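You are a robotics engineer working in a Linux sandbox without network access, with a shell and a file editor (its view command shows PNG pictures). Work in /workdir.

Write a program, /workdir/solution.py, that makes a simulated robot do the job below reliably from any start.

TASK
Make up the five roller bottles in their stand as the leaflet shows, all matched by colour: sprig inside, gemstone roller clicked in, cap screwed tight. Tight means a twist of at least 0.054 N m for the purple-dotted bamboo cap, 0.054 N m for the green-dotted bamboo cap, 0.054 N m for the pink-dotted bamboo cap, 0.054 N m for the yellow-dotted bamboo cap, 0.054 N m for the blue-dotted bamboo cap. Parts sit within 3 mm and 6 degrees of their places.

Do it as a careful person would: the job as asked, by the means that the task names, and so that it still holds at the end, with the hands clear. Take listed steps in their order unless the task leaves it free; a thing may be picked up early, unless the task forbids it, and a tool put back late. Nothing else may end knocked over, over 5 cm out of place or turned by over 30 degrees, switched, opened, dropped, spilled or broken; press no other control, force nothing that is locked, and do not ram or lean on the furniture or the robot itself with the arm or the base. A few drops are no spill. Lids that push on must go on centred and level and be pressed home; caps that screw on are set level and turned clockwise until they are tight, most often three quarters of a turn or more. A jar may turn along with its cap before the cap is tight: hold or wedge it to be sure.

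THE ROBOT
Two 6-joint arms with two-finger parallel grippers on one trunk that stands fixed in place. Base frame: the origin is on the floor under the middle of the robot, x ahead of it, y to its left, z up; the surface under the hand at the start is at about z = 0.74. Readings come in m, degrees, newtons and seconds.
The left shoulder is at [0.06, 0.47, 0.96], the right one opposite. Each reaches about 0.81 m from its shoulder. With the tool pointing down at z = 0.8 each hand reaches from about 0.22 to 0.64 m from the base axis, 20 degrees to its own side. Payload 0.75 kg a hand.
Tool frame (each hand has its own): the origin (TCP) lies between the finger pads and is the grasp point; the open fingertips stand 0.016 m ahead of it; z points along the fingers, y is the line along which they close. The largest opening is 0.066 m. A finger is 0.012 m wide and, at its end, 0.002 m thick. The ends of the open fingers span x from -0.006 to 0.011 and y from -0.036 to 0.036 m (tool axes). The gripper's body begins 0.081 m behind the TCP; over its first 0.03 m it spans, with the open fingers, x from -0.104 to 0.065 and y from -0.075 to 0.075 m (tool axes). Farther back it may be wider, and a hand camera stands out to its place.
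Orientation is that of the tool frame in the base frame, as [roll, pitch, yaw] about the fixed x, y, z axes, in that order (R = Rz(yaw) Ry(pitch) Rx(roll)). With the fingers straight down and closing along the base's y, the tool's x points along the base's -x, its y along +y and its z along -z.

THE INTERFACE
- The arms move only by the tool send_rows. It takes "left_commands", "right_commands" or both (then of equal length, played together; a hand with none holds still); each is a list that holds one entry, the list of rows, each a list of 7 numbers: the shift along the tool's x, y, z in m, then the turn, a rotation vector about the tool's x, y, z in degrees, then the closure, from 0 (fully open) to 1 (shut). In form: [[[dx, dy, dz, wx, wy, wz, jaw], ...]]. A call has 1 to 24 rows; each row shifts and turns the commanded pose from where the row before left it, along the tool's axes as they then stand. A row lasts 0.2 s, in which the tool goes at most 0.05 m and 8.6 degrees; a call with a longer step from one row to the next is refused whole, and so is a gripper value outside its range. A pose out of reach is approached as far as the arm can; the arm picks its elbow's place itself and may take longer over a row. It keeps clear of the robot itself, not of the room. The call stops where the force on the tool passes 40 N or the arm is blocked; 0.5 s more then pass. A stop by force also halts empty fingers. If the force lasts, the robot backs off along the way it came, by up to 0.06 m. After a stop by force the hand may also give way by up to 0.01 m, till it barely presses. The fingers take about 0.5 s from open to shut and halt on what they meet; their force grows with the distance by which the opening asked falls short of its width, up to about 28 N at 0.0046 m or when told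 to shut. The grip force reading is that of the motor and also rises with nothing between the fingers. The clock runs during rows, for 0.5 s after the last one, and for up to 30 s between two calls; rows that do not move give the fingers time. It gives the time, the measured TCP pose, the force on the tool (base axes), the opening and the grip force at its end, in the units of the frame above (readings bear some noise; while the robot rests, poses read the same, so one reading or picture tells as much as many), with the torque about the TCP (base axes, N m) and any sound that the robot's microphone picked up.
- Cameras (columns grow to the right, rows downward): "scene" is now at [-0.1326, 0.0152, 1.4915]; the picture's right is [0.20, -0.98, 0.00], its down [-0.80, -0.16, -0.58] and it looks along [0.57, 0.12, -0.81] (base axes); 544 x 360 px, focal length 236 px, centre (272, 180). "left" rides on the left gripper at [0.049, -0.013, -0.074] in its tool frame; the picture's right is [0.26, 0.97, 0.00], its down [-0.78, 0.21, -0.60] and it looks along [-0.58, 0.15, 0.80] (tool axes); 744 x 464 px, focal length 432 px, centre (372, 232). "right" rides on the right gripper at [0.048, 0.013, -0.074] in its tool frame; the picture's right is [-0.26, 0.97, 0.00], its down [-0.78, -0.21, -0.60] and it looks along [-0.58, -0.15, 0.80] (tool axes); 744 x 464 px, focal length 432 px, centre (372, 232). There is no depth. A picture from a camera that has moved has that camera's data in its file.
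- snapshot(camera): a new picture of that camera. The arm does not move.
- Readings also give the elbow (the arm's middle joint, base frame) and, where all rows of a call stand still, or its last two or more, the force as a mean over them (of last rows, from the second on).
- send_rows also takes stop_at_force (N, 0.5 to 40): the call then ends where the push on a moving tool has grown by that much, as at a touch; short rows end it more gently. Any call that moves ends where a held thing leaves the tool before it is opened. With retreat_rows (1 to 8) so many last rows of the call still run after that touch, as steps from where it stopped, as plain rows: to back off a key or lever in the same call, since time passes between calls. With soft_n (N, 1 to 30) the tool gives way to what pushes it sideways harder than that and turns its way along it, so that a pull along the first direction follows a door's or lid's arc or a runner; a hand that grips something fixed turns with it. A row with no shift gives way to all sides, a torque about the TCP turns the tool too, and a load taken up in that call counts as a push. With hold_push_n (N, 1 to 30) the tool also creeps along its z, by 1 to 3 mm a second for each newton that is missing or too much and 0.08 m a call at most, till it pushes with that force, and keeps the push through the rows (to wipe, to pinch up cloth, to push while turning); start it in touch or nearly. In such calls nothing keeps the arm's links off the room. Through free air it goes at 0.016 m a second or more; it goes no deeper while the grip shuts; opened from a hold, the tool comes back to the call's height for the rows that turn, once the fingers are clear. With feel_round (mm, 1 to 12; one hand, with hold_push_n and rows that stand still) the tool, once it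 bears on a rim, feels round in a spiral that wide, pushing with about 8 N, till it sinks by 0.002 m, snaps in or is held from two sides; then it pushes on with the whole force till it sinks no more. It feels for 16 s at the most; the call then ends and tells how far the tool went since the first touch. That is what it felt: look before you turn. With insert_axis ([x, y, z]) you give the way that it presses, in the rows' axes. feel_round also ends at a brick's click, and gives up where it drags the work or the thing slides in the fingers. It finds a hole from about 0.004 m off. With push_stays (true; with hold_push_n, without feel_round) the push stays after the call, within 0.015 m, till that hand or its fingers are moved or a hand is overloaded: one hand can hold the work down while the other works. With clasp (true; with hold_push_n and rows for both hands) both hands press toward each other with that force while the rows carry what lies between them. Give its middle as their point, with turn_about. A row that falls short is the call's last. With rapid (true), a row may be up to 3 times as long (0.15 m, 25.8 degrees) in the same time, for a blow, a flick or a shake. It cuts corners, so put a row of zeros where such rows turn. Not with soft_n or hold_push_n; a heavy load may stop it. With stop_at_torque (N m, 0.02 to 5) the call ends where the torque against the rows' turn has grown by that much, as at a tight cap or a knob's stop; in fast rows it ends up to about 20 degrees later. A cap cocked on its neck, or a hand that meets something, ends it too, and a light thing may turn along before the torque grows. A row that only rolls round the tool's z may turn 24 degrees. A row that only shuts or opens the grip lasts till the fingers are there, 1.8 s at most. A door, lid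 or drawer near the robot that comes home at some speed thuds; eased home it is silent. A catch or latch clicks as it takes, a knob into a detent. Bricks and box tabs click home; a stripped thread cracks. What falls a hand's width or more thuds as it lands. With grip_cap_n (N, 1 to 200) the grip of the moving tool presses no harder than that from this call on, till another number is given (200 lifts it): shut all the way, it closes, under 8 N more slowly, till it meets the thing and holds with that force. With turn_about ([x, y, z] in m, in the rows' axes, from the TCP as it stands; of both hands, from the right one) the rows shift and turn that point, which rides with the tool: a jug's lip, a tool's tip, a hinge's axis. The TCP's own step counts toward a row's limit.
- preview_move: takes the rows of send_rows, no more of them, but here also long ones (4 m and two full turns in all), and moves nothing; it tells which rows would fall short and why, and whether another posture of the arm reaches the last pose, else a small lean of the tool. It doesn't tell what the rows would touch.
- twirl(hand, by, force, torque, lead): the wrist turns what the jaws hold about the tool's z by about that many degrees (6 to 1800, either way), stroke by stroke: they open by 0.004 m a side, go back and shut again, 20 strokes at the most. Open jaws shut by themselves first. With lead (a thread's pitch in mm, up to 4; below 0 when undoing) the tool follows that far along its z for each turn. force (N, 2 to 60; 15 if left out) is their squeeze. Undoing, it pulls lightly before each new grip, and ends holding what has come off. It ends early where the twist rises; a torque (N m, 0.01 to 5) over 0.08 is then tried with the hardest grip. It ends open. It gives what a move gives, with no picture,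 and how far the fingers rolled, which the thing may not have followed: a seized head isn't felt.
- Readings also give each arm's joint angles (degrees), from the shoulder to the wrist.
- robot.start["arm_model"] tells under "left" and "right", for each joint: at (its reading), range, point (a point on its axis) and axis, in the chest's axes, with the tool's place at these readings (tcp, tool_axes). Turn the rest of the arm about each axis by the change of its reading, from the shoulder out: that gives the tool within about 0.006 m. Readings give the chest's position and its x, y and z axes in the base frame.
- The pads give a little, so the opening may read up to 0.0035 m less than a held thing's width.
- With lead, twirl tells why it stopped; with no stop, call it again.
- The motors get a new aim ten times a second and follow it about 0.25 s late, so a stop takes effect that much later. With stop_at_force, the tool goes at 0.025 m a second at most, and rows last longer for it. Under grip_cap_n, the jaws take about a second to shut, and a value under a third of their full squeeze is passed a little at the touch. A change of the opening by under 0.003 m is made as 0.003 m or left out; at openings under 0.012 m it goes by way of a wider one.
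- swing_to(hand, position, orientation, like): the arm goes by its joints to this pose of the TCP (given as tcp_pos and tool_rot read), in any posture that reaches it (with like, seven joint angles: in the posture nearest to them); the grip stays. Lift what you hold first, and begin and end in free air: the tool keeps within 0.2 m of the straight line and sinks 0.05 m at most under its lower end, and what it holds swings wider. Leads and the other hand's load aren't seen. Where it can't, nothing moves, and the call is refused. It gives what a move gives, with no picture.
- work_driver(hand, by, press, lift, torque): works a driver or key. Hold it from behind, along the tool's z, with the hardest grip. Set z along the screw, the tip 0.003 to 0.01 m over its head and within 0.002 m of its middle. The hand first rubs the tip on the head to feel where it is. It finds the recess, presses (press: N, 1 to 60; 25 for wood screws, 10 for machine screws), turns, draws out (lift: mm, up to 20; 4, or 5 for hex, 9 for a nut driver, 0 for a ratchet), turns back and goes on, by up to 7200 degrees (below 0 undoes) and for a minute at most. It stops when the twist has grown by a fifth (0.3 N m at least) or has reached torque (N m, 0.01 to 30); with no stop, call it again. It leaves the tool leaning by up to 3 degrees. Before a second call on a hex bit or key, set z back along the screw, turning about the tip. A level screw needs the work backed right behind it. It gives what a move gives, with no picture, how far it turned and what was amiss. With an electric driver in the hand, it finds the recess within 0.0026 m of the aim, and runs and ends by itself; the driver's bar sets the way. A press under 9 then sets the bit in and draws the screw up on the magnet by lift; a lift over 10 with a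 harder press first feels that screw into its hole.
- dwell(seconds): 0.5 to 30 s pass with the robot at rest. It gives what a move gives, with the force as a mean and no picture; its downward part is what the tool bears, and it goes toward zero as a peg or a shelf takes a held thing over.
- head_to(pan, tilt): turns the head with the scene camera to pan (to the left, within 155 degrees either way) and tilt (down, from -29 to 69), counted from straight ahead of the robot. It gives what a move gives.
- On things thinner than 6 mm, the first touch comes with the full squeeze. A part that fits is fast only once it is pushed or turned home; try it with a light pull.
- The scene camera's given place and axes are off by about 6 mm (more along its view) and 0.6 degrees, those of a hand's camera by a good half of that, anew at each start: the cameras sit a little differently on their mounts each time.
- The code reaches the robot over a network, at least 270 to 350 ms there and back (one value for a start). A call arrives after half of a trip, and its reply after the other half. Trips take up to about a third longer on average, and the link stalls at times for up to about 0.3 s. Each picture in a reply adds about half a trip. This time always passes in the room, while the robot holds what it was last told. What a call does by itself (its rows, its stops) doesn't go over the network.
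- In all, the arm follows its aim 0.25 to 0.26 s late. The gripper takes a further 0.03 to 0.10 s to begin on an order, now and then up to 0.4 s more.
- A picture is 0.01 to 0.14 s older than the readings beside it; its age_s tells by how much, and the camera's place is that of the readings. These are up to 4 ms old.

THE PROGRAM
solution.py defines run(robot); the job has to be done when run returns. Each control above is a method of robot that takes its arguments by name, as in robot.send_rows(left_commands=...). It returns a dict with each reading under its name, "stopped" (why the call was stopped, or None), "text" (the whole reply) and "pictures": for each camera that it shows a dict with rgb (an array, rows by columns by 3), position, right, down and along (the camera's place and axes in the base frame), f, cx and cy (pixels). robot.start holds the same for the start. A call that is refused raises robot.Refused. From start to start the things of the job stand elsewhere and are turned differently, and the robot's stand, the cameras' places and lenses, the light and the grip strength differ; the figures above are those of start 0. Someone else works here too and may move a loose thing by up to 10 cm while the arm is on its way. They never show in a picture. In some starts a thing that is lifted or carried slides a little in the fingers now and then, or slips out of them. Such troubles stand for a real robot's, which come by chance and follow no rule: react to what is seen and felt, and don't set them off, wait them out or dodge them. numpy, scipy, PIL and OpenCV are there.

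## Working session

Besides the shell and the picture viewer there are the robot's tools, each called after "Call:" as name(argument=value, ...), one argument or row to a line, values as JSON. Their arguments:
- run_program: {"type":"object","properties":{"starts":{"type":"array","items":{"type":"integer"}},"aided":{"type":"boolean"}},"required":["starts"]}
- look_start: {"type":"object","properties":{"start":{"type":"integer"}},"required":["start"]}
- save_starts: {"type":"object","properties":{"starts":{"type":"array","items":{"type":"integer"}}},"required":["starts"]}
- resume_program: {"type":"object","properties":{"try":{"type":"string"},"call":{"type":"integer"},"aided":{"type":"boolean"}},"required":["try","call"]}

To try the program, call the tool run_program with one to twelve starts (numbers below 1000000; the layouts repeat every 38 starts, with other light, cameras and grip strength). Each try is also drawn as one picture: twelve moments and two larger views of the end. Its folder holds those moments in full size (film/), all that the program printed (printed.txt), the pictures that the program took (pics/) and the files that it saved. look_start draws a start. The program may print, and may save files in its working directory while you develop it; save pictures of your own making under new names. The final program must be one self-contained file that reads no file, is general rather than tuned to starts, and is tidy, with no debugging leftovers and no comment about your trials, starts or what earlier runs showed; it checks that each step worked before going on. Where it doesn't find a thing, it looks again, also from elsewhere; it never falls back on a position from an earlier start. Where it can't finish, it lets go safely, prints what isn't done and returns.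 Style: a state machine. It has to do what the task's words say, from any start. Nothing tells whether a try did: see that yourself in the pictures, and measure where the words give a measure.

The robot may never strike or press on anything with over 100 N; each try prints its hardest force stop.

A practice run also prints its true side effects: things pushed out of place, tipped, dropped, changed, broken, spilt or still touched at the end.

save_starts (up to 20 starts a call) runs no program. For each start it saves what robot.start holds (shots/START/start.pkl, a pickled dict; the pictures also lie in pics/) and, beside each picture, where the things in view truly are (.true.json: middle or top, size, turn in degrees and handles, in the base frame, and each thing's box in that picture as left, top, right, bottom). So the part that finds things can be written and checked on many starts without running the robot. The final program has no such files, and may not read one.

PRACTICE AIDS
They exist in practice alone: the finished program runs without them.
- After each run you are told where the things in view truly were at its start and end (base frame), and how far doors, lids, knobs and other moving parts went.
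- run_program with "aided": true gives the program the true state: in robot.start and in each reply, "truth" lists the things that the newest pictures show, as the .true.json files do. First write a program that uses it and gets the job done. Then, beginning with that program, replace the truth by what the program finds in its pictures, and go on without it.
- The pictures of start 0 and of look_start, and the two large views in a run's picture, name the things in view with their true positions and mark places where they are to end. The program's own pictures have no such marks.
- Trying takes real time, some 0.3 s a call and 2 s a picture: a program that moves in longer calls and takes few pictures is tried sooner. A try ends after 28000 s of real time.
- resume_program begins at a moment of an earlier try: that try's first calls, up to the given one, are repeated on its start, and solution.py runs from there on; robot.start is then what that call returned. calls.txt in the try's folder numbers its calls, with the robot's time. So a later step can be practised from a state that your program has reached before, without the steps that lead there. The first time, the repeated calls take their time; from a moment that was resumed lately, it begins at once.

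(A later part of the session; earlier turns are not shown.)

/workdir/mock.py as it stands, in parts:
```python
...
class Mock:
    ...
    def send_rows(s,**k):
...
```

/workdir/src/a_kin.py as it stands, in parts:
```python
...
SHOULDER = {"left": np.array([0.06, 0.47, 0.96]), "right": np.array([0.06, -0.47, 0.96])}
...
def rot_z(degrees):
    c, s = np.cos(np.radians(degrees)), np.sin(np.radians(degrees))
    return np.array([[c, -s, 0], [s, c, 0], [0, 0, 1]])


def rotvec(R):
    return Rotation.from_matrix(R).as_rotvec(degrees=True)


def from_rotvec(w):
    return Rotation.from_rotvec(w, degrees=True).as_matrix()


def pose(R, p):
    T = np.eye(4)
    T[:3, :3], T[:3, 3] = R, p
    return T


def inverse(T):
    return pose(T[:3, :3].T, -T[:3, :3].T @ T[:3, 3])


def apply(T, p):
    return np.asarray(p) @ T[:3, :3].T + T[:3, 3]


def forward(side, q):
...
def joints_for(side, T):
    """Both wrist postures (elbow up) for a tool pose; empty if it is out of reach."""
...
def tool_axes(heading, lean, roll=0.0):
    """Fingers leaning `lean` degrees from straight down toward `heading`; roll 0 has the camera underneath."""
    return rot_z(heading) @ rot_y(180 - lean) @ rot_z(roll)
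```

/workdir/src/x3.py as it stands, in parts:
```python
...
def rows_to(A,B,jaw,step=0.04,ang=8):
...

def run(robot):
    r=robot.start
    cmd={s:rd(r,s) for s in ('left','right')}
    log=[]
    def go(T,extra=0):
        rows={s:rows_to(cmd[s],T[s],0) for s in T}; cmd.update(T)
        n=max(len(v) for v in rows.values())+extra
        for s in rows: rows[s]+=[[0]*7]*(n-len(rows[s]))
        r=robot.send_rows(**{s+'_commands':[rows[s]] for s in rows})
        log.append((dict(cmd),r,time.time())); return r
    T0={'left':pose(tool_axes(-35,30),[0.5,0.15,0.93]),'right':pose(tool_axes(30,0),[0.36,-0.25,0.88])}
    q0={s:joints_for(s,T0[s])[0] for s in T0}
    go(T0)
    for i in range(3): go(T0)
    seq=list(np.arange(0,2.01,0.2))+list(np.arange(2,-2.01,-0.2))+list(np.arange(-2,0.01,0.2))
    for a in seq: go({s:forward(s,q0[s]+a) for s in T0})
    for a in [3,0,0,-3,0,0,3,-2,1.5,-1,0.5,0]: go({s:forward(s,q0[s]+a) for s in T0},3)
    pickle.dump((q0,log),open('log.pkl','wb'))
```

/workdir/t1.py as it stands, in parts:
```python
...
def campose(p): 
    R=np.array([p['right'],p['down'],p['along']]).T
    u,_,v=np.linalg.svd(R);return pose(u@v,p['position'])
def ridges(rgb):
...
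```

```bash
cd /workdir; cat > src/b_board.py <<'E'


# ---------------------------------------------------------------- pictures and the work board
# Places are given in the board's frame: origin in the middle of its top, x away from the robot, y to the left.

BOARD_TOP, TABLE, CELL = 0.749, -0.009, 0.02
BOARD = (np.array([-0.14, -0.32, TABLE]), np.array([0.14, 0.32, 0.0]))
STAND = (np.array([0.008, -0.122, 0.0]), np.array([0.072, 0.122, 0.028]))
SPRIG_STRIP = (np.array([-0.09, 0.116, 0.0]), np.array([-0.06, 0.3, 0.018]))
ROLLER_STRIP = (np.array([-0.09, -0.3, 0.0]), np.array([-0.06, -0.116, 0.012]))


class Picture:
    """A picture with its camera's pose (columns: right, down, along)."""

    def __init__(self, data):
        self.rgb = np.ascontiguousarray(data["rgb"])
        self.f, self.centre = data["f"], np.array([data["cx"], data["cy"]]) - 0.5
        u, _, v = np.linalg.svd(np.array([data["right"], data["down"], data["along"]]).T)
        self.given = self.T = pose(u @ v, data["position"])

    def project(self, points):
        p = (np.asarray(points) - self.T[:3, 3]) @ self.T[:3, :3]
        return p[..., :2] / np.maximum(p[..., 2:], 1e-3) * self.f + self.centre

    def lines(self, uv):
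        d = (np.asarray(uv, float) - self.centre) / self.f
        return np.concatenate([d, np.ones_like(d[..., :1])], -1)

    def rays(self, uv):
        return self.lines(uv) @ self.T[:3, :3].T

    def on_level(self, uv, z):
        d = self.rays(uv)
        return self.T[:3, 3] + d * ((z - self.T[2, 3]) / np.minimum(d[..., 2:], -1e-3))

    def within(self, uv, margin=0):
        h, w = self.rgb.shape[:2]
        return (uv[..., 0] >= margin) & (uv[..., 0] <= w - 1 - margin) & (uv[..., 1] >= margin) & (uv[..., 1] <= h - 1 - margin)


def sample(image, uv):
    """Bilinear values of an image at any array of pixel places."""
    flat = np.asarray(uv, np.float32).reshape(-1, 2)
    n = len(flat)
    flat = np.concatenate([flat, np.zeros((-n % 1024, 2), np.float32)]).reshape(-1, 1024, 2)
    out = cv2.remap(image, flat, None, cv2.INTER_LINEAR, borderMode=cv2.BORDER_REPLICATE)
    return out.reshape((-1,) + image.shape[2:])[:n].reshape(np.shape(uv)[:-1] + image.shape[2:])


def box_hit(origin, rays, box):
    """How far along each ray the box is met (inf where it is missed)."""
    with np.errstate(divide="ignore", invalid="ignore"):
        a, b = (box[0] - origin) / rays, (box[1] - origin) / rays
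    near, far = np.minimum(a, b).max(-1), np.maximum(a, b).min(-1)
    return np.where((near <= far) & (near > 0), near, np.inf)


def blue_mask(rgb):
    s = cv2.GaussianBlur(rgb.astype(np.float32), (0, 0), 1.2) + 3
    return (s[..., 2] > 1.12 * s[..., 0]) & (s[..., 2] > 60) & (s[..., 1] > 1.04 * s[..., 0])


def shows_board(origin, rays):
    """Which rays end on the board's bare top."""
    seen = np.isfinite(box_hit(origin, rays, BOARD))
    for box in (STAND, SPRIG_STRIP, ROLLER_STRIP):
        seen &= ~np.isfinite(box_hit(origin, rays, box))
    return seen


def find_board(picture):
    """The board's pose in the base frame from a head picture, and how well it matched (0 to 1)."""
    step = 0.004
    x, y = np.meshgrid(np.arange(0.05, 0.9, step), np.arange(-0.85, 0.85, step), indexing="ij")
    uv = picture.project(np.stack([x, y, np.full_like(x, BOARD_TOP)], -1))
    s = picture.rgb.astype(np.float32) + 8
    blueness = np.clip(np.log(s[..., 2] / s[..., 0]) / 0.2, -1, 1) * np.clip((s[..., 2] - 50) / 50, 0, 1)
    seen = sample(blueness, uv) * picture.within(uv).astype(np.float32)
    u, v = np.meshgrid(np.arange(-58, 59) * step, np.arange(-98, 99) * step, indexing="ij")
    best = (-1.0, None)
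    for yaw in range(-16, 17, 2):
        p = np.stack([u, v, 0 * u], -1) @ rot_z(yaw)
        eye = np.array([-0.5, 0.0, 0.7])
        model = np.where(shows_board(eye, p - eye), 1.0, -1.0) * ((abs(p[..., 0]) < 0.165) & (abs(p[..., 1]) < 0.345))
        score = cv2.matchTemplate(seen, model.astype(np.float32), cv2.TM_CCORR) / np.abs(model).sum()
        i, j = np.unravel_index(score.argmax(), score.shape)
        if score[i, j] > best[0]:
            best = (float(score[i, j]), pose(rot_z(yaw), [x[i + 58, 0], y[0, j + 98], BOARD_TOP]))
    return best[1], best[0]


def grid_points(picture, blue):
    """Points on the board's pale grid lines, with the lines' normals in the picture."""
    area = cv2.erode(blue.astype(np.uint8), np.ones((9, 9), np.uint8)) > 0
    if area.sum() < 3000:
        return np.zeros((0, 2)), np.zeros((0, 2))
    g = cv2.GaussianBlur(np.log(picture.rgb.astype(np.float32) @ np.float32([0.5, 0.4, 0.1]) + 5), (0, 0), 1.5)
    gx, gy = cv2.Sobel(g, -1, 1, 0, scale=1 / 8), cv2.Sobel(g, -1, 0, 1, scale=1 / 8)
    xx, yy, xy = (cv2.Sobel(g, -1, a, b, scale=1 / 4) for a, b in ((2, 0), (0, 2), (1, 1)))
    spread = np.hypot((xx - yy) / 2, xy)
    weight = np.clip(spread - (xx + yy) / 2, 0, 0.02) * area
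    c, s, total = (cv2.GaussianBlur(a * weight, (0, 0), 2.5) for a in ((yy - xx) / 2, -xy, spread))
    angle = 0.5 * np.arctan2(s, c)
    nx, ny = np.cos(angle), np.sin(angle)
    curve = xx * nx * nx + 2 * xy * nx * ny + yy * ny * ny
    shift = -(gx * nx + gy * ny) / np.minimum(curve, -1e-6)
    ok = area & (curve < -4 * np.median(abs(xy[area]))) & (abs(shift) < 0.55) & (np.hypot(c, s) > 0.75 * total)
    v, u = np.nonzero(ok)
    normals = np.c_[nx[ok], ny[ok]]
    return np.c_[u, v] + normals * shift[ok][:, None], normals


def fit_grid(picture, blue, rough):
    """The camera's pose from the grid, up to whole cells, with its information matrix; None if it isn't clear."""
    uv, normals = grid_points(picture, blue)
    if len(uv) < 300:
        return None
    R, c = picture.T[:3, :3], picture.T[:3, 3].copy()
    d = picture.lines(uv)
    planes = np.cross(d, np.c_[-normals[:, 1], normals[:, 0], 0 * uv[:, 0]])
    planes /= np.linalg.norm(planes, axis=1)[:, None]
    for scale in (0.12, 0.08, 0.05, 0.03, 0.03, 0.02, 0.02) if rough else (None,):
        W = planes @ R.T
        along = (abs(W[:, 1]) < abs(W[:, 0])).astype(int)
        r = W[np.arange(len(W)), along]
        if scale:
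            J, w = np.cross(W, np.eye(3)[along]), 1 / (1 + (r / scale) ** 2) ** 2
            R = from_rotvec(np.degrees(np.linalg.solve(J.T @ (J * w[:, None]) + 1e-3 * np.eye(3), -J.T @ (w * r)))) @ R
    keep = (abs(r) < 0.07) & ((d @ R.T)[:, 2] < -0.25)
    d, k = d[keep], 1 - along[keep]
    i = np.arange(len(d))
    if min((k == 0).sum(), (k == 1).sum()) < 100:
        return None
    if rough:
        D = d @ R.T
        heights = c[2] + np.arange(-0.03, 0.03, 0.0005)
        waves = np.exp(2j * np.pi * heights[:, None] * (D[i, k] / -D[:, 2]) / CELL)
        phases = np.stack([waves[:, k == 0].sum(1), waves[:, k == 1].sum(1)], 1)
        best = abs(phases).sum(1).argmax()
        found = -np.angle(phases[best]) * CELL / 2 / np.pi
        c = np.r_[found + np.round((c[:2] - found) / CELL) * CELL, heights[best]]
    for scale in (5, 4, 3, 3, 2, 2, 1.5, 1, 0.7, 0.5, 0.5):
        D = d @ R.T
        N = np.zeros((len(D), 3))
        N[i, k], N[:, 2] = c[2], np.round((c[k] - c[2] * D[i, k] / D[:, 2]) / CELL) * CELL - c[k]
        pixels = picture.f / np.linalg.norm((N @ R)[:, :2], axis=1)
        J = np.zeros((len(D), 6))
        J[:, :3], J[i, 3 + k], J[:, 5] = np.cross(D, N), -D[:, 2], D[i, k]
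        J *= pixels[:, None]
        r = (N * D).sum(1) * pixels
        w = 1 / (1 + (r / scale) ** 2) ** 2
        H = J.T @ (J * w[:, None])
        step = np.linalg.solve(H + 1e-3 * np.eye(6), -J.T @ (w * r))
        R, c = from_rotvec(np.degrees(step[:3])) @ R, c + step[3:]
    if min((abs(r[k == 0]) < 1).mean(), (abs(r[k == 1]) < 1).mean()) < 0.75:
        return None
    return pose(R, c), H


def whole_cells(picture, blue, T):
    """The shift by whole cells at which the board's outline fits the picture; None if no shift stands out."""
    v, u = np.mgrid[2:picture.rgb.shape[0]:4, 2:picture.rgb.shape[1]:4]
    free = v < 90 + 0.9 * np.maximum(0, 240 - abs(u - 372) * 1.2) + 260 * (abs(u - 372) < 120)
    u, v = u[free], v[free]
    rays = picture.lines(np.c_[u, v]) @ T[:3, :3].T
    shifts = [np.array([i, j, 0]) * CELL for i in range(-2, 3) for j in range(-2, 3)]
    wrong = np.array([(shows_board(T[:3, 3] + s, rays) != blue[v, u]).sum() for s in shifts])
    first, second = np.argsort(wrong)[:2]
    return shifts[first] if wrong[second] - wrong[first] > 60 else None


class Calibration:
    """Where a hand and its camera truly are for given readings: joint offsets, camera mount and arm base."""

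    SPREAD = np.array([2.0] * 6 + [0.4] * 3 + [3.5] * 3 + [0.3, 0.3, 1.0] + [15.0, 15.0, 2.0])
    FLOOR = np.diag(np.r_[np.full(3, np.radians(0.03)), np.full(3, 0.00015)] ** 2)

    def __init__(self, side, board, mount):
        self.side, self.board, self.given_mount = side, board, mount
        self.views = []
        self.use(np.zeros(18))

    def use(self, x):
        self.x, self.offsets = x, x[:6]
        self.mount = pose(np.eye(3), x[9:12] / 1000) @ self.given_mount @ pose(from_rotvec(x[6:9]), np.zeros(3))
        about = SHOULDER[self.side]
        R = from_rotvec(x[12:15])
        self.from_base = inverse(self.board) @ pose(R, about - R @ about + x[15:18] / 1000)
        self.to_base = inverse(self.from_base)
        self.shoulder = apply(self.from_base, about)

    def tool(self, q):
        return self.from_base @ forward(self.side, q + self.offsets)

    def joints(self, T):
        return [q - self.offsets for q in joints_for(self.side, self.to_base @ T)]

    def learn(self, picture, q):
        """Adds what the grid in a picture tells; True if it was of use."""
        blue = blue_mask(picture.rgb)
        rough = len(self.views) < 5
        picture.T = self.tool(q) @ self.mount
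        fit = fit_grid(picture, blue, rough)
        if fit is None:
            return False
        T, H = fit
        if rough:
            shift = whole_cells(picture, blue, T)
            if shift is None:
                return False
            T[:3, 3] += shift
        self.views.append((q, T, np.linalg.cholesky(np.linalg.inv(np.linalg.inv(H) * 2.0 + self.FLOOR)).T))
        self.refit()
        return True

    def misfit(self, x):
        self.use(x)
        seen = np.array([view[1] for view in self.views])
        model = np.array([self.tool(view[0]) for view in self.views]) @ self.mount
        turns = Rotation.from_matrix(model[:, :3, :3] @ seen[:, :3, :3].transpose(0, 2, 1)).as_rotvec()
        return np.einsum("nij,nj->ni", np.array([view[2] for view in self.views]), np.c_[turns, model[:, :3, 3] - seen[:, :3, 3]])

    def refit(self):
        x = self.x.copy()
        for scale in (100.0, 20.0, 6.0, 4.0) if len(self.views) < 8 else (6.0, 4.0):
            r = self.misfit(x)
            J = np.stack([(self.misfit(x + step * 1e-3) - r).ravel() / 1e-3 for step in np.eye(18)], 1)
            w = np.repeat(1 / (1 + (r * r).sum(1) / scale ** 2), 6)
            prior = 1 / self.SPREAD ** 2
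            H = J.T @ (J * w[:, None]) + np.diag(prior)
            x = x - np.linalg.solve(H, J.T @ (w * r.ravel()) + prior * x)
        self.errors = np.linalg.norm(self.misfit(x), axis=1)
        self.doubt = np.sqrt(np.diag(np.linalg.inv(H)))
E
cat > t7.py <<'E'
import pickle,time,json
exec(open('src/a_kin.py').read());exec(open('src/b_board.py').read())
np.set_printoptions(precision=2,suppress=True,linewidth=170)
def rd(r,side):
    return pose(Rotation.from_euler('xyz',r[side+'_tool_rot'],degrees=True).as_matrix(),r[side+'_tcp_pos'])
from mont import mont
out=[]
for s in (0,10,33):
  o,log=pickle.load(open(f'runs/006_start{s}/log.pkl','rb'))
  t=time.time();B,sc=find_board(Picture(log[0]['pictures']['scene']));print(o,B[:3,3],rotvec(B[:3,:3]),sc,time.time()-t)
  st=pickle.load(open(f'shots/{s}/start.pkl','rb'))
  for side in('left','right'):
    X=inverse(rd(st,side))@Picture(st['pictures'][side]).given
    c=Calibration(side,B,X);t=time.time();P=[]
    for n,l in enumerate([l for l in log if l['side']==side]):
        p=Picture(l['pictures'][side]);q=joints_for(side,p.given@inverse(X))[0];P.append((p,q))
        ok=c.learn(p,q)
        if n in(9,19,29): print(n,len(c.views),c.x)
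    print(c.errors.round(0),time.time()-t);print('   sd',c.doubt)
    if s==10:
      for z,xr,yr in((0.028,(0.09,-0.01),(0.14,-0.14)),(0.018,(-0.045,-0.105),(0.35,0.07)),(0.012,(-0.045,-0.105),(-0.07,-0.35))):
        X_,Y_=np.meshgrid(np.arange(*xr,-0.00025),np.arange(*yr,-0.00025),indexing='ij');G=np.stack([X_,Y_,0*X_+z],-1);A=[]
        for p,q in P:
            p.T=c.tool(q)@c.mount;uv=p.project(G);im=sample(p.rgb.astype('f'),uv);im[~(p.within(uv)&((uv[...,1]<100)|((abs(uv[...,0]-372)<110))))]=np.nan;A.append(im)
        im=np.nan_to_num(np.nanmedian(A,0))[...,::-1].astype('u1').copy();out.append(im)
cv2.imwrite('v/m.png',np.vstack([out[3],out[1],out[5]]));pickle.dump(out,open('/tmp/o.pkl','wb'))
E
python3 t7.py 2>&1 | grep -v -i warn
```

```text
[0.465, -0.015] [ 0.42 -0.01  0.75] [0. 0. 0.] 0.7659057472665227 0.2063298225402832
9 10 [ 0.32  0.12  0.11 -1.12  0.34 -0.35 -0.21 -0.11 -0.08 -1.22  1.54  4.92 -0.01 -0.22 -0.08 -1.22  9.14 -0.69]
19 20 [ 0.3  -0.14  0.25 -1.11  0.26 -0.37 -0.24 -0.09 -0.06 -1.17  1.25  5.76  0.16 -0.05 -0.08 -0.86  8.78  0.69]
29 29 [ 0.31 -0.12  0.2  -1.11  0.3  -0.36 -0.25 -0.1  -0.07 -1.13  1.34  5.61  0.17 -0.07 -0.08 -0.92  8.84  0.38]
[3. 2. 1. 1. 2. 2. 2. 2. 1. 1. 1. 3. 3. 2. 1. 1. 4. 3. 4. 2. 4. 4. 1. 2. 3. 2. 2. 3. 3.] 2.2880704402923584
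   sd [0.89 0.07 0.04 0.02 0.04 0.39 0.02 0.23 0.31 0.12 0.34 0.19 0.05 0.04 0.89 0.2  0.16 0.32]
9 10 [ 0.85 -0.02  0.02 -3.38 -1.68 -0.66  0.31 -0.39 -0.33 -0.11  0.58 -3.27 -0.15  0.06  0.21 -8.13 12.14  0.67]
19 19 [ 0.84 -0.15  0.05 -3.35 -1.66 -0.69  0.3  -0.4  -0.34 -0.31  0.69 -3.58 -0.22  0.12  0.21 -8.02 12.02  0.23]
29 29 [ 0.84 -0.03 -0.   -3.35 -1.63 -0.68  0.32 -0.4  -0.34 -0.4   0.65 -3.71 -0.13  0.05  0.21 -8.16 11.89 -0.11]
[1. 1. 2. 3. 3. 3. 2. 1. 2. 1. 2. 2. 2. 2. 3. 2. 3. 4. 2. 2. 2. 2. 3. 5. 1. 6. 6. 2. 4.] 2.175797700881958
   sd [0.89 0.08 0.04 0.02 0.03 0.39 0.01 0.23 0.31 0.12 0.34 0.18 0.05 0.05 0.89 0.2  0.16 0.3 ]
[0.515, 0.035] [0.47 0.04 0.75] [0. 0. 0.] 0.7578590871796435 0.19195914268493652
9 9 [  0.72  -0.03  -0.88  -3.17  -0.86   1.53  -0.11   0.18   0.07   6.97  -3.16  -6.     0.24   0.36  -0.18 -10.93   0.14  -1.73]
19 19 [  0.71  -0.17  -0.85  -3.18  -0.89   1.54  -0.13   0.19   0.08   7.07  -3.24  -6.09   0.32   0.49  -0.18 -10.83  -0.04  -1.5 ]
29 29 [  0.74  -0.07  -0.89  -3.23  -0.85   1.57  -0.14   0.15   0.05   7.28  -2.99  -6.04   0.27   0.44  -0.18 -10.87  -0.17  -1.43]
[2. 2. 2. 3. 3. 1. 4. 2. 2. 1. 3. 2. 1. 2. 2. 2. 2. 1. 5. 2. 2. 4. 2. 2. 3. 2. 2. 2. 3.] 2.269986629486084
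   sd [0.89 0.08 0.05 0.02 0.03 0.39 0.01 0.23 0.31 0.13 0.38 0.17 0.04 0.05 0.89 0.22 0.17 0.3 ]
9 10 [ 0.05 -0.28  0.4  -0.37  0.86  2.92 -0.19  0.08  0.18 -3.49  1.13  2.84  0.02  0.06  0.01 -0.41  3.84 -0.05]
19 20 [ 0.07 -0.23  0.32 -0.37  0.92  2.95 -0.17  0.06  0.16 -3.64  1.45  3.15  0.07  0.03  0.02 -0.13  3.41 -0.19]
29 30 [ 0.06 -0.27  0.33 -0.37  0.92  2.94 -0.18  0.07  0.17 -3.62  1.4   3.27  0.03  0.05  0.02 -0.22  3.56 -0.07]
[1. 1. 2. 1. 1. 2. 1. 2. 2. 3. 3. 2. 1. 2. 2. 2. 2. 1. 3. 2. 2. 1. 3. 3. 2. 1. 1. 1. 3. 2.] 2.100181818008423
   sd [0.89 0.07 0.04 0.02 0.03 0.39 0.01 0.23 0.31 0.12 0.31 0.19 0.05 0.05 0.89 0.19 0.17 0.32]
[0.465, -0.215] [ 0.41 -0.22  0.75] [0. 0. 0.] 0.621560709964134 0.19384074211120605
9 10 [ 0.84  0.53  0.1  -3.79  0.75  1.22  0.2   0.08 -0.06  4.43  3.18  0.69  0.21 -0.66 -0.21 -8.37 -6.36 -0.7 ]
19 20 [ 0.85  0.43  0.16 -3.8   0.66  1.23  0.25  0.09 -0.05  4.34  3.26  0.48  0.26 -0.61 -0.21 -8.33 -6.35 -0.83]
29 30 [ 0.82  0.42  0.35 -3.81  0.46  1.22  0.24  0.06 -0.08  4.49  3.48  0.82  0.32 -0.6  -0.21 -8.57 -6.86  0.86]
[2. 2. 3. 3. 1. 2. 5. 4. 3. 2. 2. 1. 3. 3. 3. 2. 4. 3. 3. 2. 2. 2. 2. 3. 1. 4. 2. 3. 2. 2.] 2.1076996326446533
   sd [0.89 0.12 0.06 0.03 0.04 0.39 0.02 0.23 0.31 0.11 0.37 0.2  0.08 0.05 0.89 0.27 0.24 0.44]
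9 10 [ 0.36  0.25  0.49 -1.6   1.42 -1.9   0.3   0.04 -0.07 -2.32 -0.88  0.18 -0.08 -0.39  0.09 -3.66 -0.75  1.2 ]
19 20 [ 0.35  0.21  0.42 -1.56  1.5  -1.93  0.28  0.04 -0.06 -2.16 -0.93  0.16 -0.14 -0.39  0.09 -3.78 -0.68  0.78]
29 30 [ 0.34  0.15  0.44 -1.55  1.5  -1.96  0.3   0.04 -0.06 -2.31 -0.98  0.1  -0.16 -0.38  0.08 -3.82 -0.62  0.62]
[2. 2. 2. 2. 3. 2. 4. 3. 1. 2. 3. 2. 1. 2. 3. 3. 2. 2. 3. 2. 1. 3. 2. 2. 2. 1. 2. 1. 2. 2.] 2.082441806793213
   sd [0.89 0.06 0.04 0.02 0.04 0.39 0.01 0.23 0.31 0.11 0.32 0.18 0.03 0.04 0.89 0.16 0.15 0.29]
```

View /workdir/v/m.png

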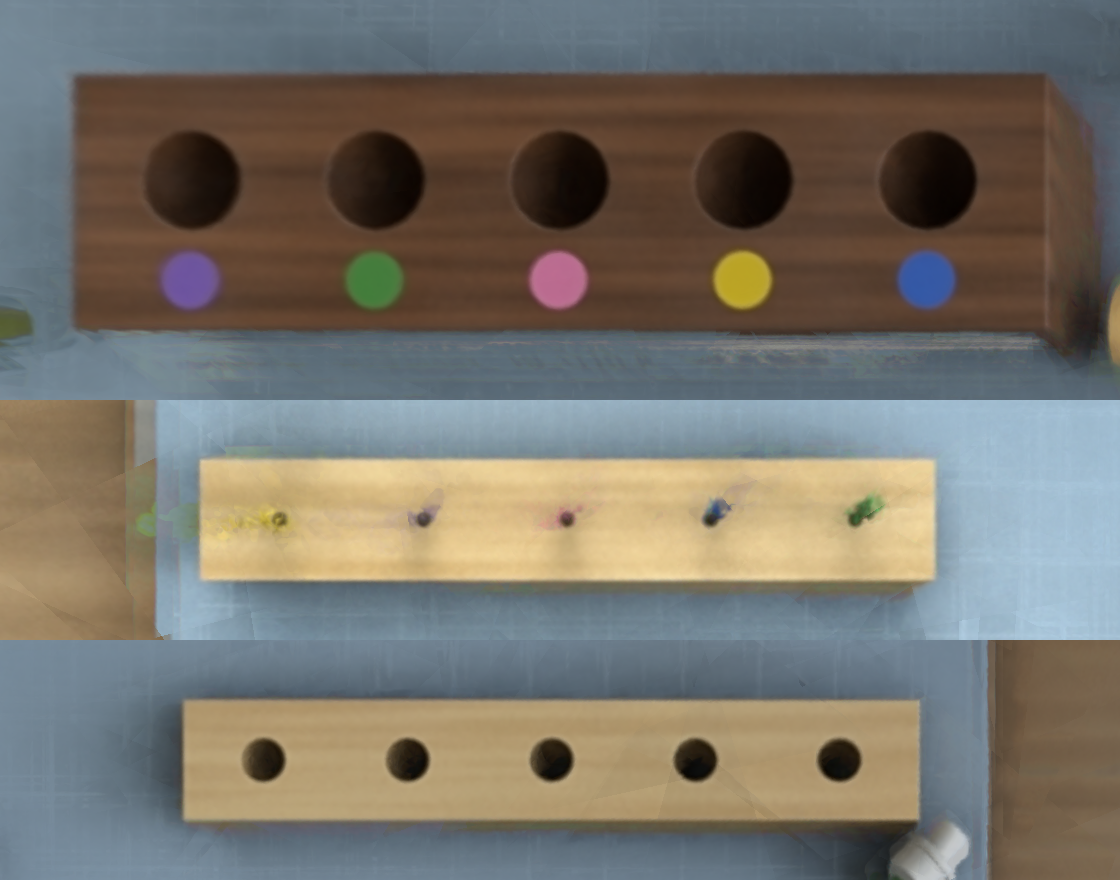

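```bash
cd /workdir; sed -i 's/\[0.3, 0.3, 1.0\] + \[15.0/[0.5, 0.5, 1.0] + [15.0/' src/b_board.py; python3 - <<'E'
s=open('src/x2.py').read()
head=s[:s.index('def run(robot)')]
open('src/x3.py','w').write(head+'''
def run(robot):
    np.set_printoptions(precision=2,suppress=True,linewidth=170,floatmode='fixed')
    out=open('log.txt','w')
    r=robot.start
    cmd={s:rd(r,s) for s in ('left','right')}
    def show(r,tag,s='right'):
        print(tag,r['clock'],(rd(r,s)[:3,3]-cmd[s][:3,3])*1000,rotvec(rd(r,s)[:3,:3]@cmd[s][:3,:3].T),r[s+'_ft_force'],r['stopped'],file=out,flush=True)
    def go(T,tag='',s='right',step=0.04,jaw=0,**k):
        rows=rows_to(cmd[s],T,jaw,step); cmd[s]=T
        r=robot.send_rows(**{s+'_commands':[rows]},**k); show(r,tag,s); return r
    def swing(T,tag='swing',s='right'):
        r=robot.swing_to(hand=s,position=list(T[:3,3]),orientation=list(Rotation.from_matrix(T[:3,:3]).as_euler('xyz',degrees=True)));cmd[s]=T;show(r,tag,s);return r
    R=tool_axes(40,35)
    A=pose(R,[0.36,-0.03,0.88]);B=pose(R,[0.36,-0.03,0.84])
    r=swing(A);print(r['text'][-300:],file=out)
    for i in range(5): go(B,'B');go(A,'A')
    for i in range(4): go(B,'B slow',step=0.004);go(A,'A')
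    for i in range(3): swing(B,'B sw');swing(A,'A sw')
    go(B,'B');swing(B,'B same');swing(B,'B same')
    for i in range(10): go(pose(R,[0.36,-0.03,0.84-0.001*(i+1)]),'down 1mm')
    for i in range(4): go(cmd['right'],'still')
    for i in range(4): go(pose(R,cmd['right'][:3,3]+[0,0,0.00005*(-1)**i]),'tiny')
    go(cmd['right'],'shut',jaw=1)
    r=go(pose(R,[0.36,-0.03,0.74]),'touch',step=0.01,jaw=1,stop_at_force=4);print(r['text'],file=out)
    T=rd(r,'right');cmd['right']=T
    go(T,'still',jaw=1)
    print(robot.preview_move(right_commands=[[[0,0,-0.03,0,0,0,1]]])['text'],file=out)
    go(pose(T[:3,:3],T[:3,3]+[0,0,0.03]),'up',jaw=1);go(pose(T[:3,:3],T[:3,3]+[0,0,0.06]),'up',jaw=1);go(pose(T[:3,:3],T[:3,3]+[0,0,0.02]),'down',jaw=1)
    T=cmd['right']
    r=robot.send_rows(right_commands=[[[0,0,0,0,0,0,1]]*20],hold_push_n=20,insert_axis=list(R.T@[0,0,-1]));show(r,'push20');print(r['text'],file=out)
    for i in range(2): go(T,'still',jaw=1)
    go(pose(T[:3,:3],T[:3,3]+[0,0,0.04]),'up',jaw=1);go(pose(T[:3,:3],T[:3,3]+[0,0,0.08]),'up',jaw=1)
    swing(A)
''')
E
cat src/a_kin.py src/x3.py > solution.py; python3 mock.py 0
```

```text
calls 59
```

Call:
run_program(
  starts=[1],
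  aided=true,
)

```text
start 1: the program ran to its end; ended at 79 s after 59 calls; force stops 0; side effects: none; picture: runs/008_start1/film.png
truly, at the start (base frame, m): lavender roller bottle middle [0.362, 0.292, 0.793], turned -107.0 degrees; lavender sprig middle [0.3, 0.229, 0.78], turned -90.0 degrees; rosemary roller bottle middle [0.484, 0.263, 0.793], turned -27.0 degrees; heather roller bottle middle [0.512, 0.149, 0.793], turned 118.0 degrees; heather sprig middle [0.3, 0.193, 0.78], turned -90.0 degrees; goldenrod roller bottle middle [0.354, 0.139, 0.793], turned -102.0 degrees; goldenrod sprig middle [0.3, 0.265, 0.78], turned -90.0 degrees; cornflower roller bottle middle [0.484, 0.219, 0.793], turned 97.0 degrees; amethyst roller ball middle [0.554, -0.202, 0.747], turned -60.0 degrees; purple-dotted bamboo cap middle [0.509, -0.189, 0.76], turned 44.0 degrees; jade roller ball middle [0.423, -0.32, 0.756], turned -34.0 degrees; green-dotted bamboo cap middle [0.443, -0.28, 0.761], turned -109.0 degrees; pink-dotted bamboo cap middle [0.339, -0.28, 0.761], turned -48.0 degrees; citrine roller ball middle [0.291, -0.389, 0.747], turned -141.0 degrees; yellow-dotted bamboo cap middle [0.434, -0.223, 0.761], turned 74.0 degrees; lapis roller ball middle [0.473, -0.33, 0.756], turned -50.0 degrees
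truly, at the end (base frame, m): lavender roller bottle middle [0.362, 0.292, 0.793], turned -107.0 degrees; lavender sprig middle [0.3, 0.229, 0.78], turned -90.0 degrees; rosemary roller bottle middle [0.484, 0.263, 0.793], turned -27.0 degrees; heather roller bottle middle [0.512, 0.149, 0.793], turned 118.0 degrees; heather sprig middle [0.3, 0.193, 0.78], turned -90.0 degrees; goldenrod roller bottle middle [0.354, 0.139, 0.793], turned -101.0 degrees; goldenrod sprig middle [0.3, 0.265, 0.78], turned -90.0 degrees; cornflower roller bottle middle [0.484, 0.219, 0.793], turned 97.0 degrees; pink-dotted bamboo cap middle [0.339, -0.279, 0.761], turned -48.0 degrees; blue-dotted bamboo cap middle [0.384, -0.163, 0.761], turned -171.0 degrees; roller bottle stand middle [0.415, -0.015, 0.763], turned -90.0 degrees; blue work board middle [0.375, -0.015, 0.753], turned -90.0 degrees; roller bottle leaflet middle [0.681, 0.046, 0.873], turned -88.0 degrees; candle cup middle [0.48, 0.445, 0.766], turned -90.0 degrees
```

```bash
cd /workdir; grep -vE "^(left_|chest|head|right_(elbow|joint|width|gripper|tool_rot))" $(ls -d runs/*_start1 | tail -1)/log.txt
```

```text
swing 2.2 [-0.10 -1.80 -3.00] [-0.57  0.56 -0.66] [-0.2, -0.5, 0.6] None
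orque: [-0.03, 0.04, -0.02]
B 3.4 [ 0.50 -1.20 -3.70] [-0.57  0.43 -0.61] [0.2, 0.5, 1.5] None
A 4.6 [ -3.70  -7.30 -21.90] [-2.31  1.19 -0.07] [0.2, 0.3, -1.6] None
B 5.8 [-0.90 -2.50 -3.50] [-0.64  0.38 -0.37] [0.5, 0.7, 1.2] None
A 7.0 [ -3.10  -6.30 -21.90] [-2.31  1.19 -0.17] [-0.1, 0.7, -1.4] None
B 8.2 [-1.10 -0.90 -2.50] [-0.51  0.35  0.09] [-0.1, 0.1, 0.6] None
A 9.4 [ -2.90  -5.30 -22.00] [-2.19  1.29  0.04] [0.6, 0.4, -2.6] None
B 10.6 [-1.00 -1.80 -3.00] [-0.51  0.35 -0.01] [0.2, -0.2, 1.5] None
A 11.8 [ -3.90  -6.90 -22.20] [-2.19  1.29  0.14] [-0.1, 0.1, -1.1] None
B 13.0 [-0.90 -1.80 -2.50] [-0.51  0.35 -0.11] [0.6, -0.2, 1.1] None
A 14.2 [ -3.90  -6.70 -21.80] [-2.19  1.29  0.14] [-1.1, -0.3, -2.0] None
B slow 17.2 [-1.20 -2.60 -4.30] [-0.51  0.35 -0.21] [-1.2, 1.3, 1.5] None
A 18.4 [ -3.40  -6.30 -23.40] [-2.19  1.29  0.04] [0.6, -0.8, -2.5] None
B slow 21.4 [-0.60 -1.00 -3.60] [-0.51  0.35 -0.01] [0.4, -0.3, 0.0] None
A 22.6 [ -4.10  -7.20 -23.50] [-2.19  1.29  0.04] [0.7, 0.5, -1.7] None
B slow 25.6 [-0.20 -0.90 -4.50] [-0.51  0.35 -0.21] [0.5, 0.1, 1.5] None
A 26.8 [ -3.00  -4.90 -22.70] [-2.25  1.24 -0.11] [0.3, -0.1, -2.3] None
B slow 29.8 [-0.90 -0.50 -5.10] [-0.58  0.43  0.09] [0.0, 0.9, 1.1] None
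A 31.0 [ -3.50  -4.70 -21.80] [-2.19  1.29  0.24] [1.2, 0.4, -2.0] None
B sw 32.2 [-1.10 -0.90 -3.00] [-0.51  0.35 -0.11] [-0.4, 0.3, 1.3] None
A sw 33.3 [ -3.80  -5.80 -21.70] [-2.19  1.29  0.14] [-0.4, 0.3, -1.9] None
B sw 34.5 [-1.40 -1.50 -2.90] [-0.51  0.35 -0.11] [-0.5, 0.6, 1.4] None
A sw 35.6 [ -3.90  -6.10 -22.50] [-2.19  1.29  0.14] [-0.4, 1.1, -2.0] None
B sw 36.8 [-1.10 -0.90 -3.30] [-0.58  0.43 -0.01] [0.4, 0.3, 0.6] None
A sw 37.9 [ -3.60  -6.00 -21.70] [-2.19  1.29  0.04] [0.6, 0.4, -2.2] None
B 39.1 [-1.90 -3.20 -3.00] [-0.51  0.48 -0.26] [0.4, -0.7, 1.1] None
B same 40.1 [-2.20 -3.60 -6.00] [-0.83  0.48 -0.03] [-0.7, -2.1, 0.9] None
B same 41.1 [-2.20 -3.60 -6.50] [-0.90  0.55 -0.13] [-0.7, -2.0, 0.7] None
down 1mm 42.1 [-2.20 -3.50 -5.50] [-0.83  0.48 -0.13] [-1.6, -1.2, 0.6] None
down 1mm 43.1 [-2.30 -3.60 -5.50] [-0.90  0.55 -0.03] [-0.1, -1.1, 1.3] None
down 1mm 44.1 [-2.30 -3.40 -5.30] [-0.83  0.48 -0.03] [-0.9, -0.5, 1.5] None
down 1mm 45.1 [-2.00 -3.20 -4.70] [-0.90  0.55 -0.03] [1.1, -1.2, 0.5] None
down 1mm 46.1 [-2.00 -3.00 -4.50] [-0.83  0.48 -0.03] [-0.4, -0.4, 1.2] None
down 1mm 47.1 [-2.10 -3.20 -4.90] [-0.90  0.55 -0.03] [-0.4, -1.6, 0.5] None
down 1mm 48.1 [-2.00 -2.80 -4.90] [-0.90  0.55 -0.03] [-1.2, -2.4, 0.5] None
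down 1mm 49.1 [-1.60 -2.20 -3.80] [-0.58  0.43 -0.11] [0.1, 0.6, 1.0] None
down 1mm 50.1 [-1.60 -1.90 -2.80] [-0.51  0.35 -0.01] [0.5, 0.4, 1.2] None
down 1mm 51.1 [-1.30 -2.20 -3.00] [-0.58  0.43 -0.01] [0.0, -0.9, 1.4] None
still 52.1 [-1.30 -2.20 -3.20] [-0.51  0.35 -0.01] [0.4, 1.1, 1.6] None
still 53.1 [-1.40 -2.30 -3.40] [-0.58  0.43 -0.01] [-0.3, 0.0, 1.5] None
still 54.1 [-1.60 -2.50 -3.70] [-0.64  0.38 -0.07] [0.8, 0.5, 1.0] None
still 55.1 [-1.70 -2.60 -3.90] [-0.64  0.38 -0.07] [0.2, 0.0, 0.9] None
tiny 56.1 [-1.80 -2.70 -4.25] [-0.64  0.38 -0.07] [0.3, 0.6, 0.8] None
tiny 57.1 [-1.80 -2.80 -4.20] [-0.64  0.38 -0.07] [-1.2, -0.3, 1.0] None
tiny 58.1 [-1.90 -2.80 -4.45] [-0.70  0.45  0.03] [0.1, -0.3, 1.3] None
tiny 59.1 [-1.90 -2.90 -4.50] [-0.70  0.45  0.03] [0.5, -0.3, 1.2] None
shut 60.5 [-1.10 -3.10 -4.90] [-0.70  0.19 -0.18] [-0.8, -1.0, 1.1] None
touch 64.0 [-1.80 -2.50 30.00] [-0.90  0.55  0.07] [2.1, 2.3, 2.7] stopped in row 7 (right hand): the force on the tool changed by as much as was asked; the commanded pose now lies on the row's line, as far along as the tool got
clock: 64.0
right_tcp_pos: [0.3582, -0.0325, 0.77]
right_ft_force: [2.1, 2.3, 2.7]
right_ft_torque: [0.08, -0.05, 0.04]
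right joints allow a turn about the tool's z of: [100.0, -250.0]
stopped in row 7 (right hand): the force on the tool changed by as much as was asked; the commanded pose now lies on the row's line, as far along as the tool got
still 65.0 [-0.10 -0.20  0.00] [-0.00  0.00 -0.10] [1.2, 2.2, 0.2] None
every row is in reach
up 66.3 [-1.50 -2.70 -8.90] [-0.71  0.32 -0.02] [1.5, 2.1, -3.2] None
up 67.3 [ -2.80  -5.10 -11.00] [-1.22  0.67 -0.13] [0.0, 0.3, -2.1] None
down 68.5 [ 0.10 -0.10  4.30] [ 0.38 -0.20 -0.49] [0.2, -1.2, 0.5] None
push20 73.3 [  1.00   1.70 -20.90] [ 0.90 -1.07 -0.20] [-8.4, -14.9, 22.9] None
clock: 73.3
right_tcp_pos: [0.3592, -0.0308, 0.7691]
right_ft_force: [-8.4, -14.9, 22.9]
right_mean force: [-7.07, -9.99, 16.92]
right_ft_torque: [-0.25, 0.12, -0.02]
right joints allow a turn about the tool's z of: [100.0, -250.0]
still 74.3 [  1.00   1.70 -20.90] [ 0.90 -1.07 -0.20] [-8.8, -13.1, 21.5] None
still 75.3 [  1.00   1.80 -20.90] [ 0.90 -1.07 -0.20] [-9.5, -13.3, 20.7] None
up 76.5 [ -2.40  -3.00 -43.90] [-0.64  0.37 -0.07] [1.1, 2.4, -2.4] None
up 77.5 [ -3.10  -4.70 -47.10] [-1.22  0.53  0.01] [0.3, -0.1, -1.0] None
swing 78.6 [ -4.40  -5.90 -21.80] [-2.12  1.22  0.14] [0.0, 0.6, -1.9] None
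```

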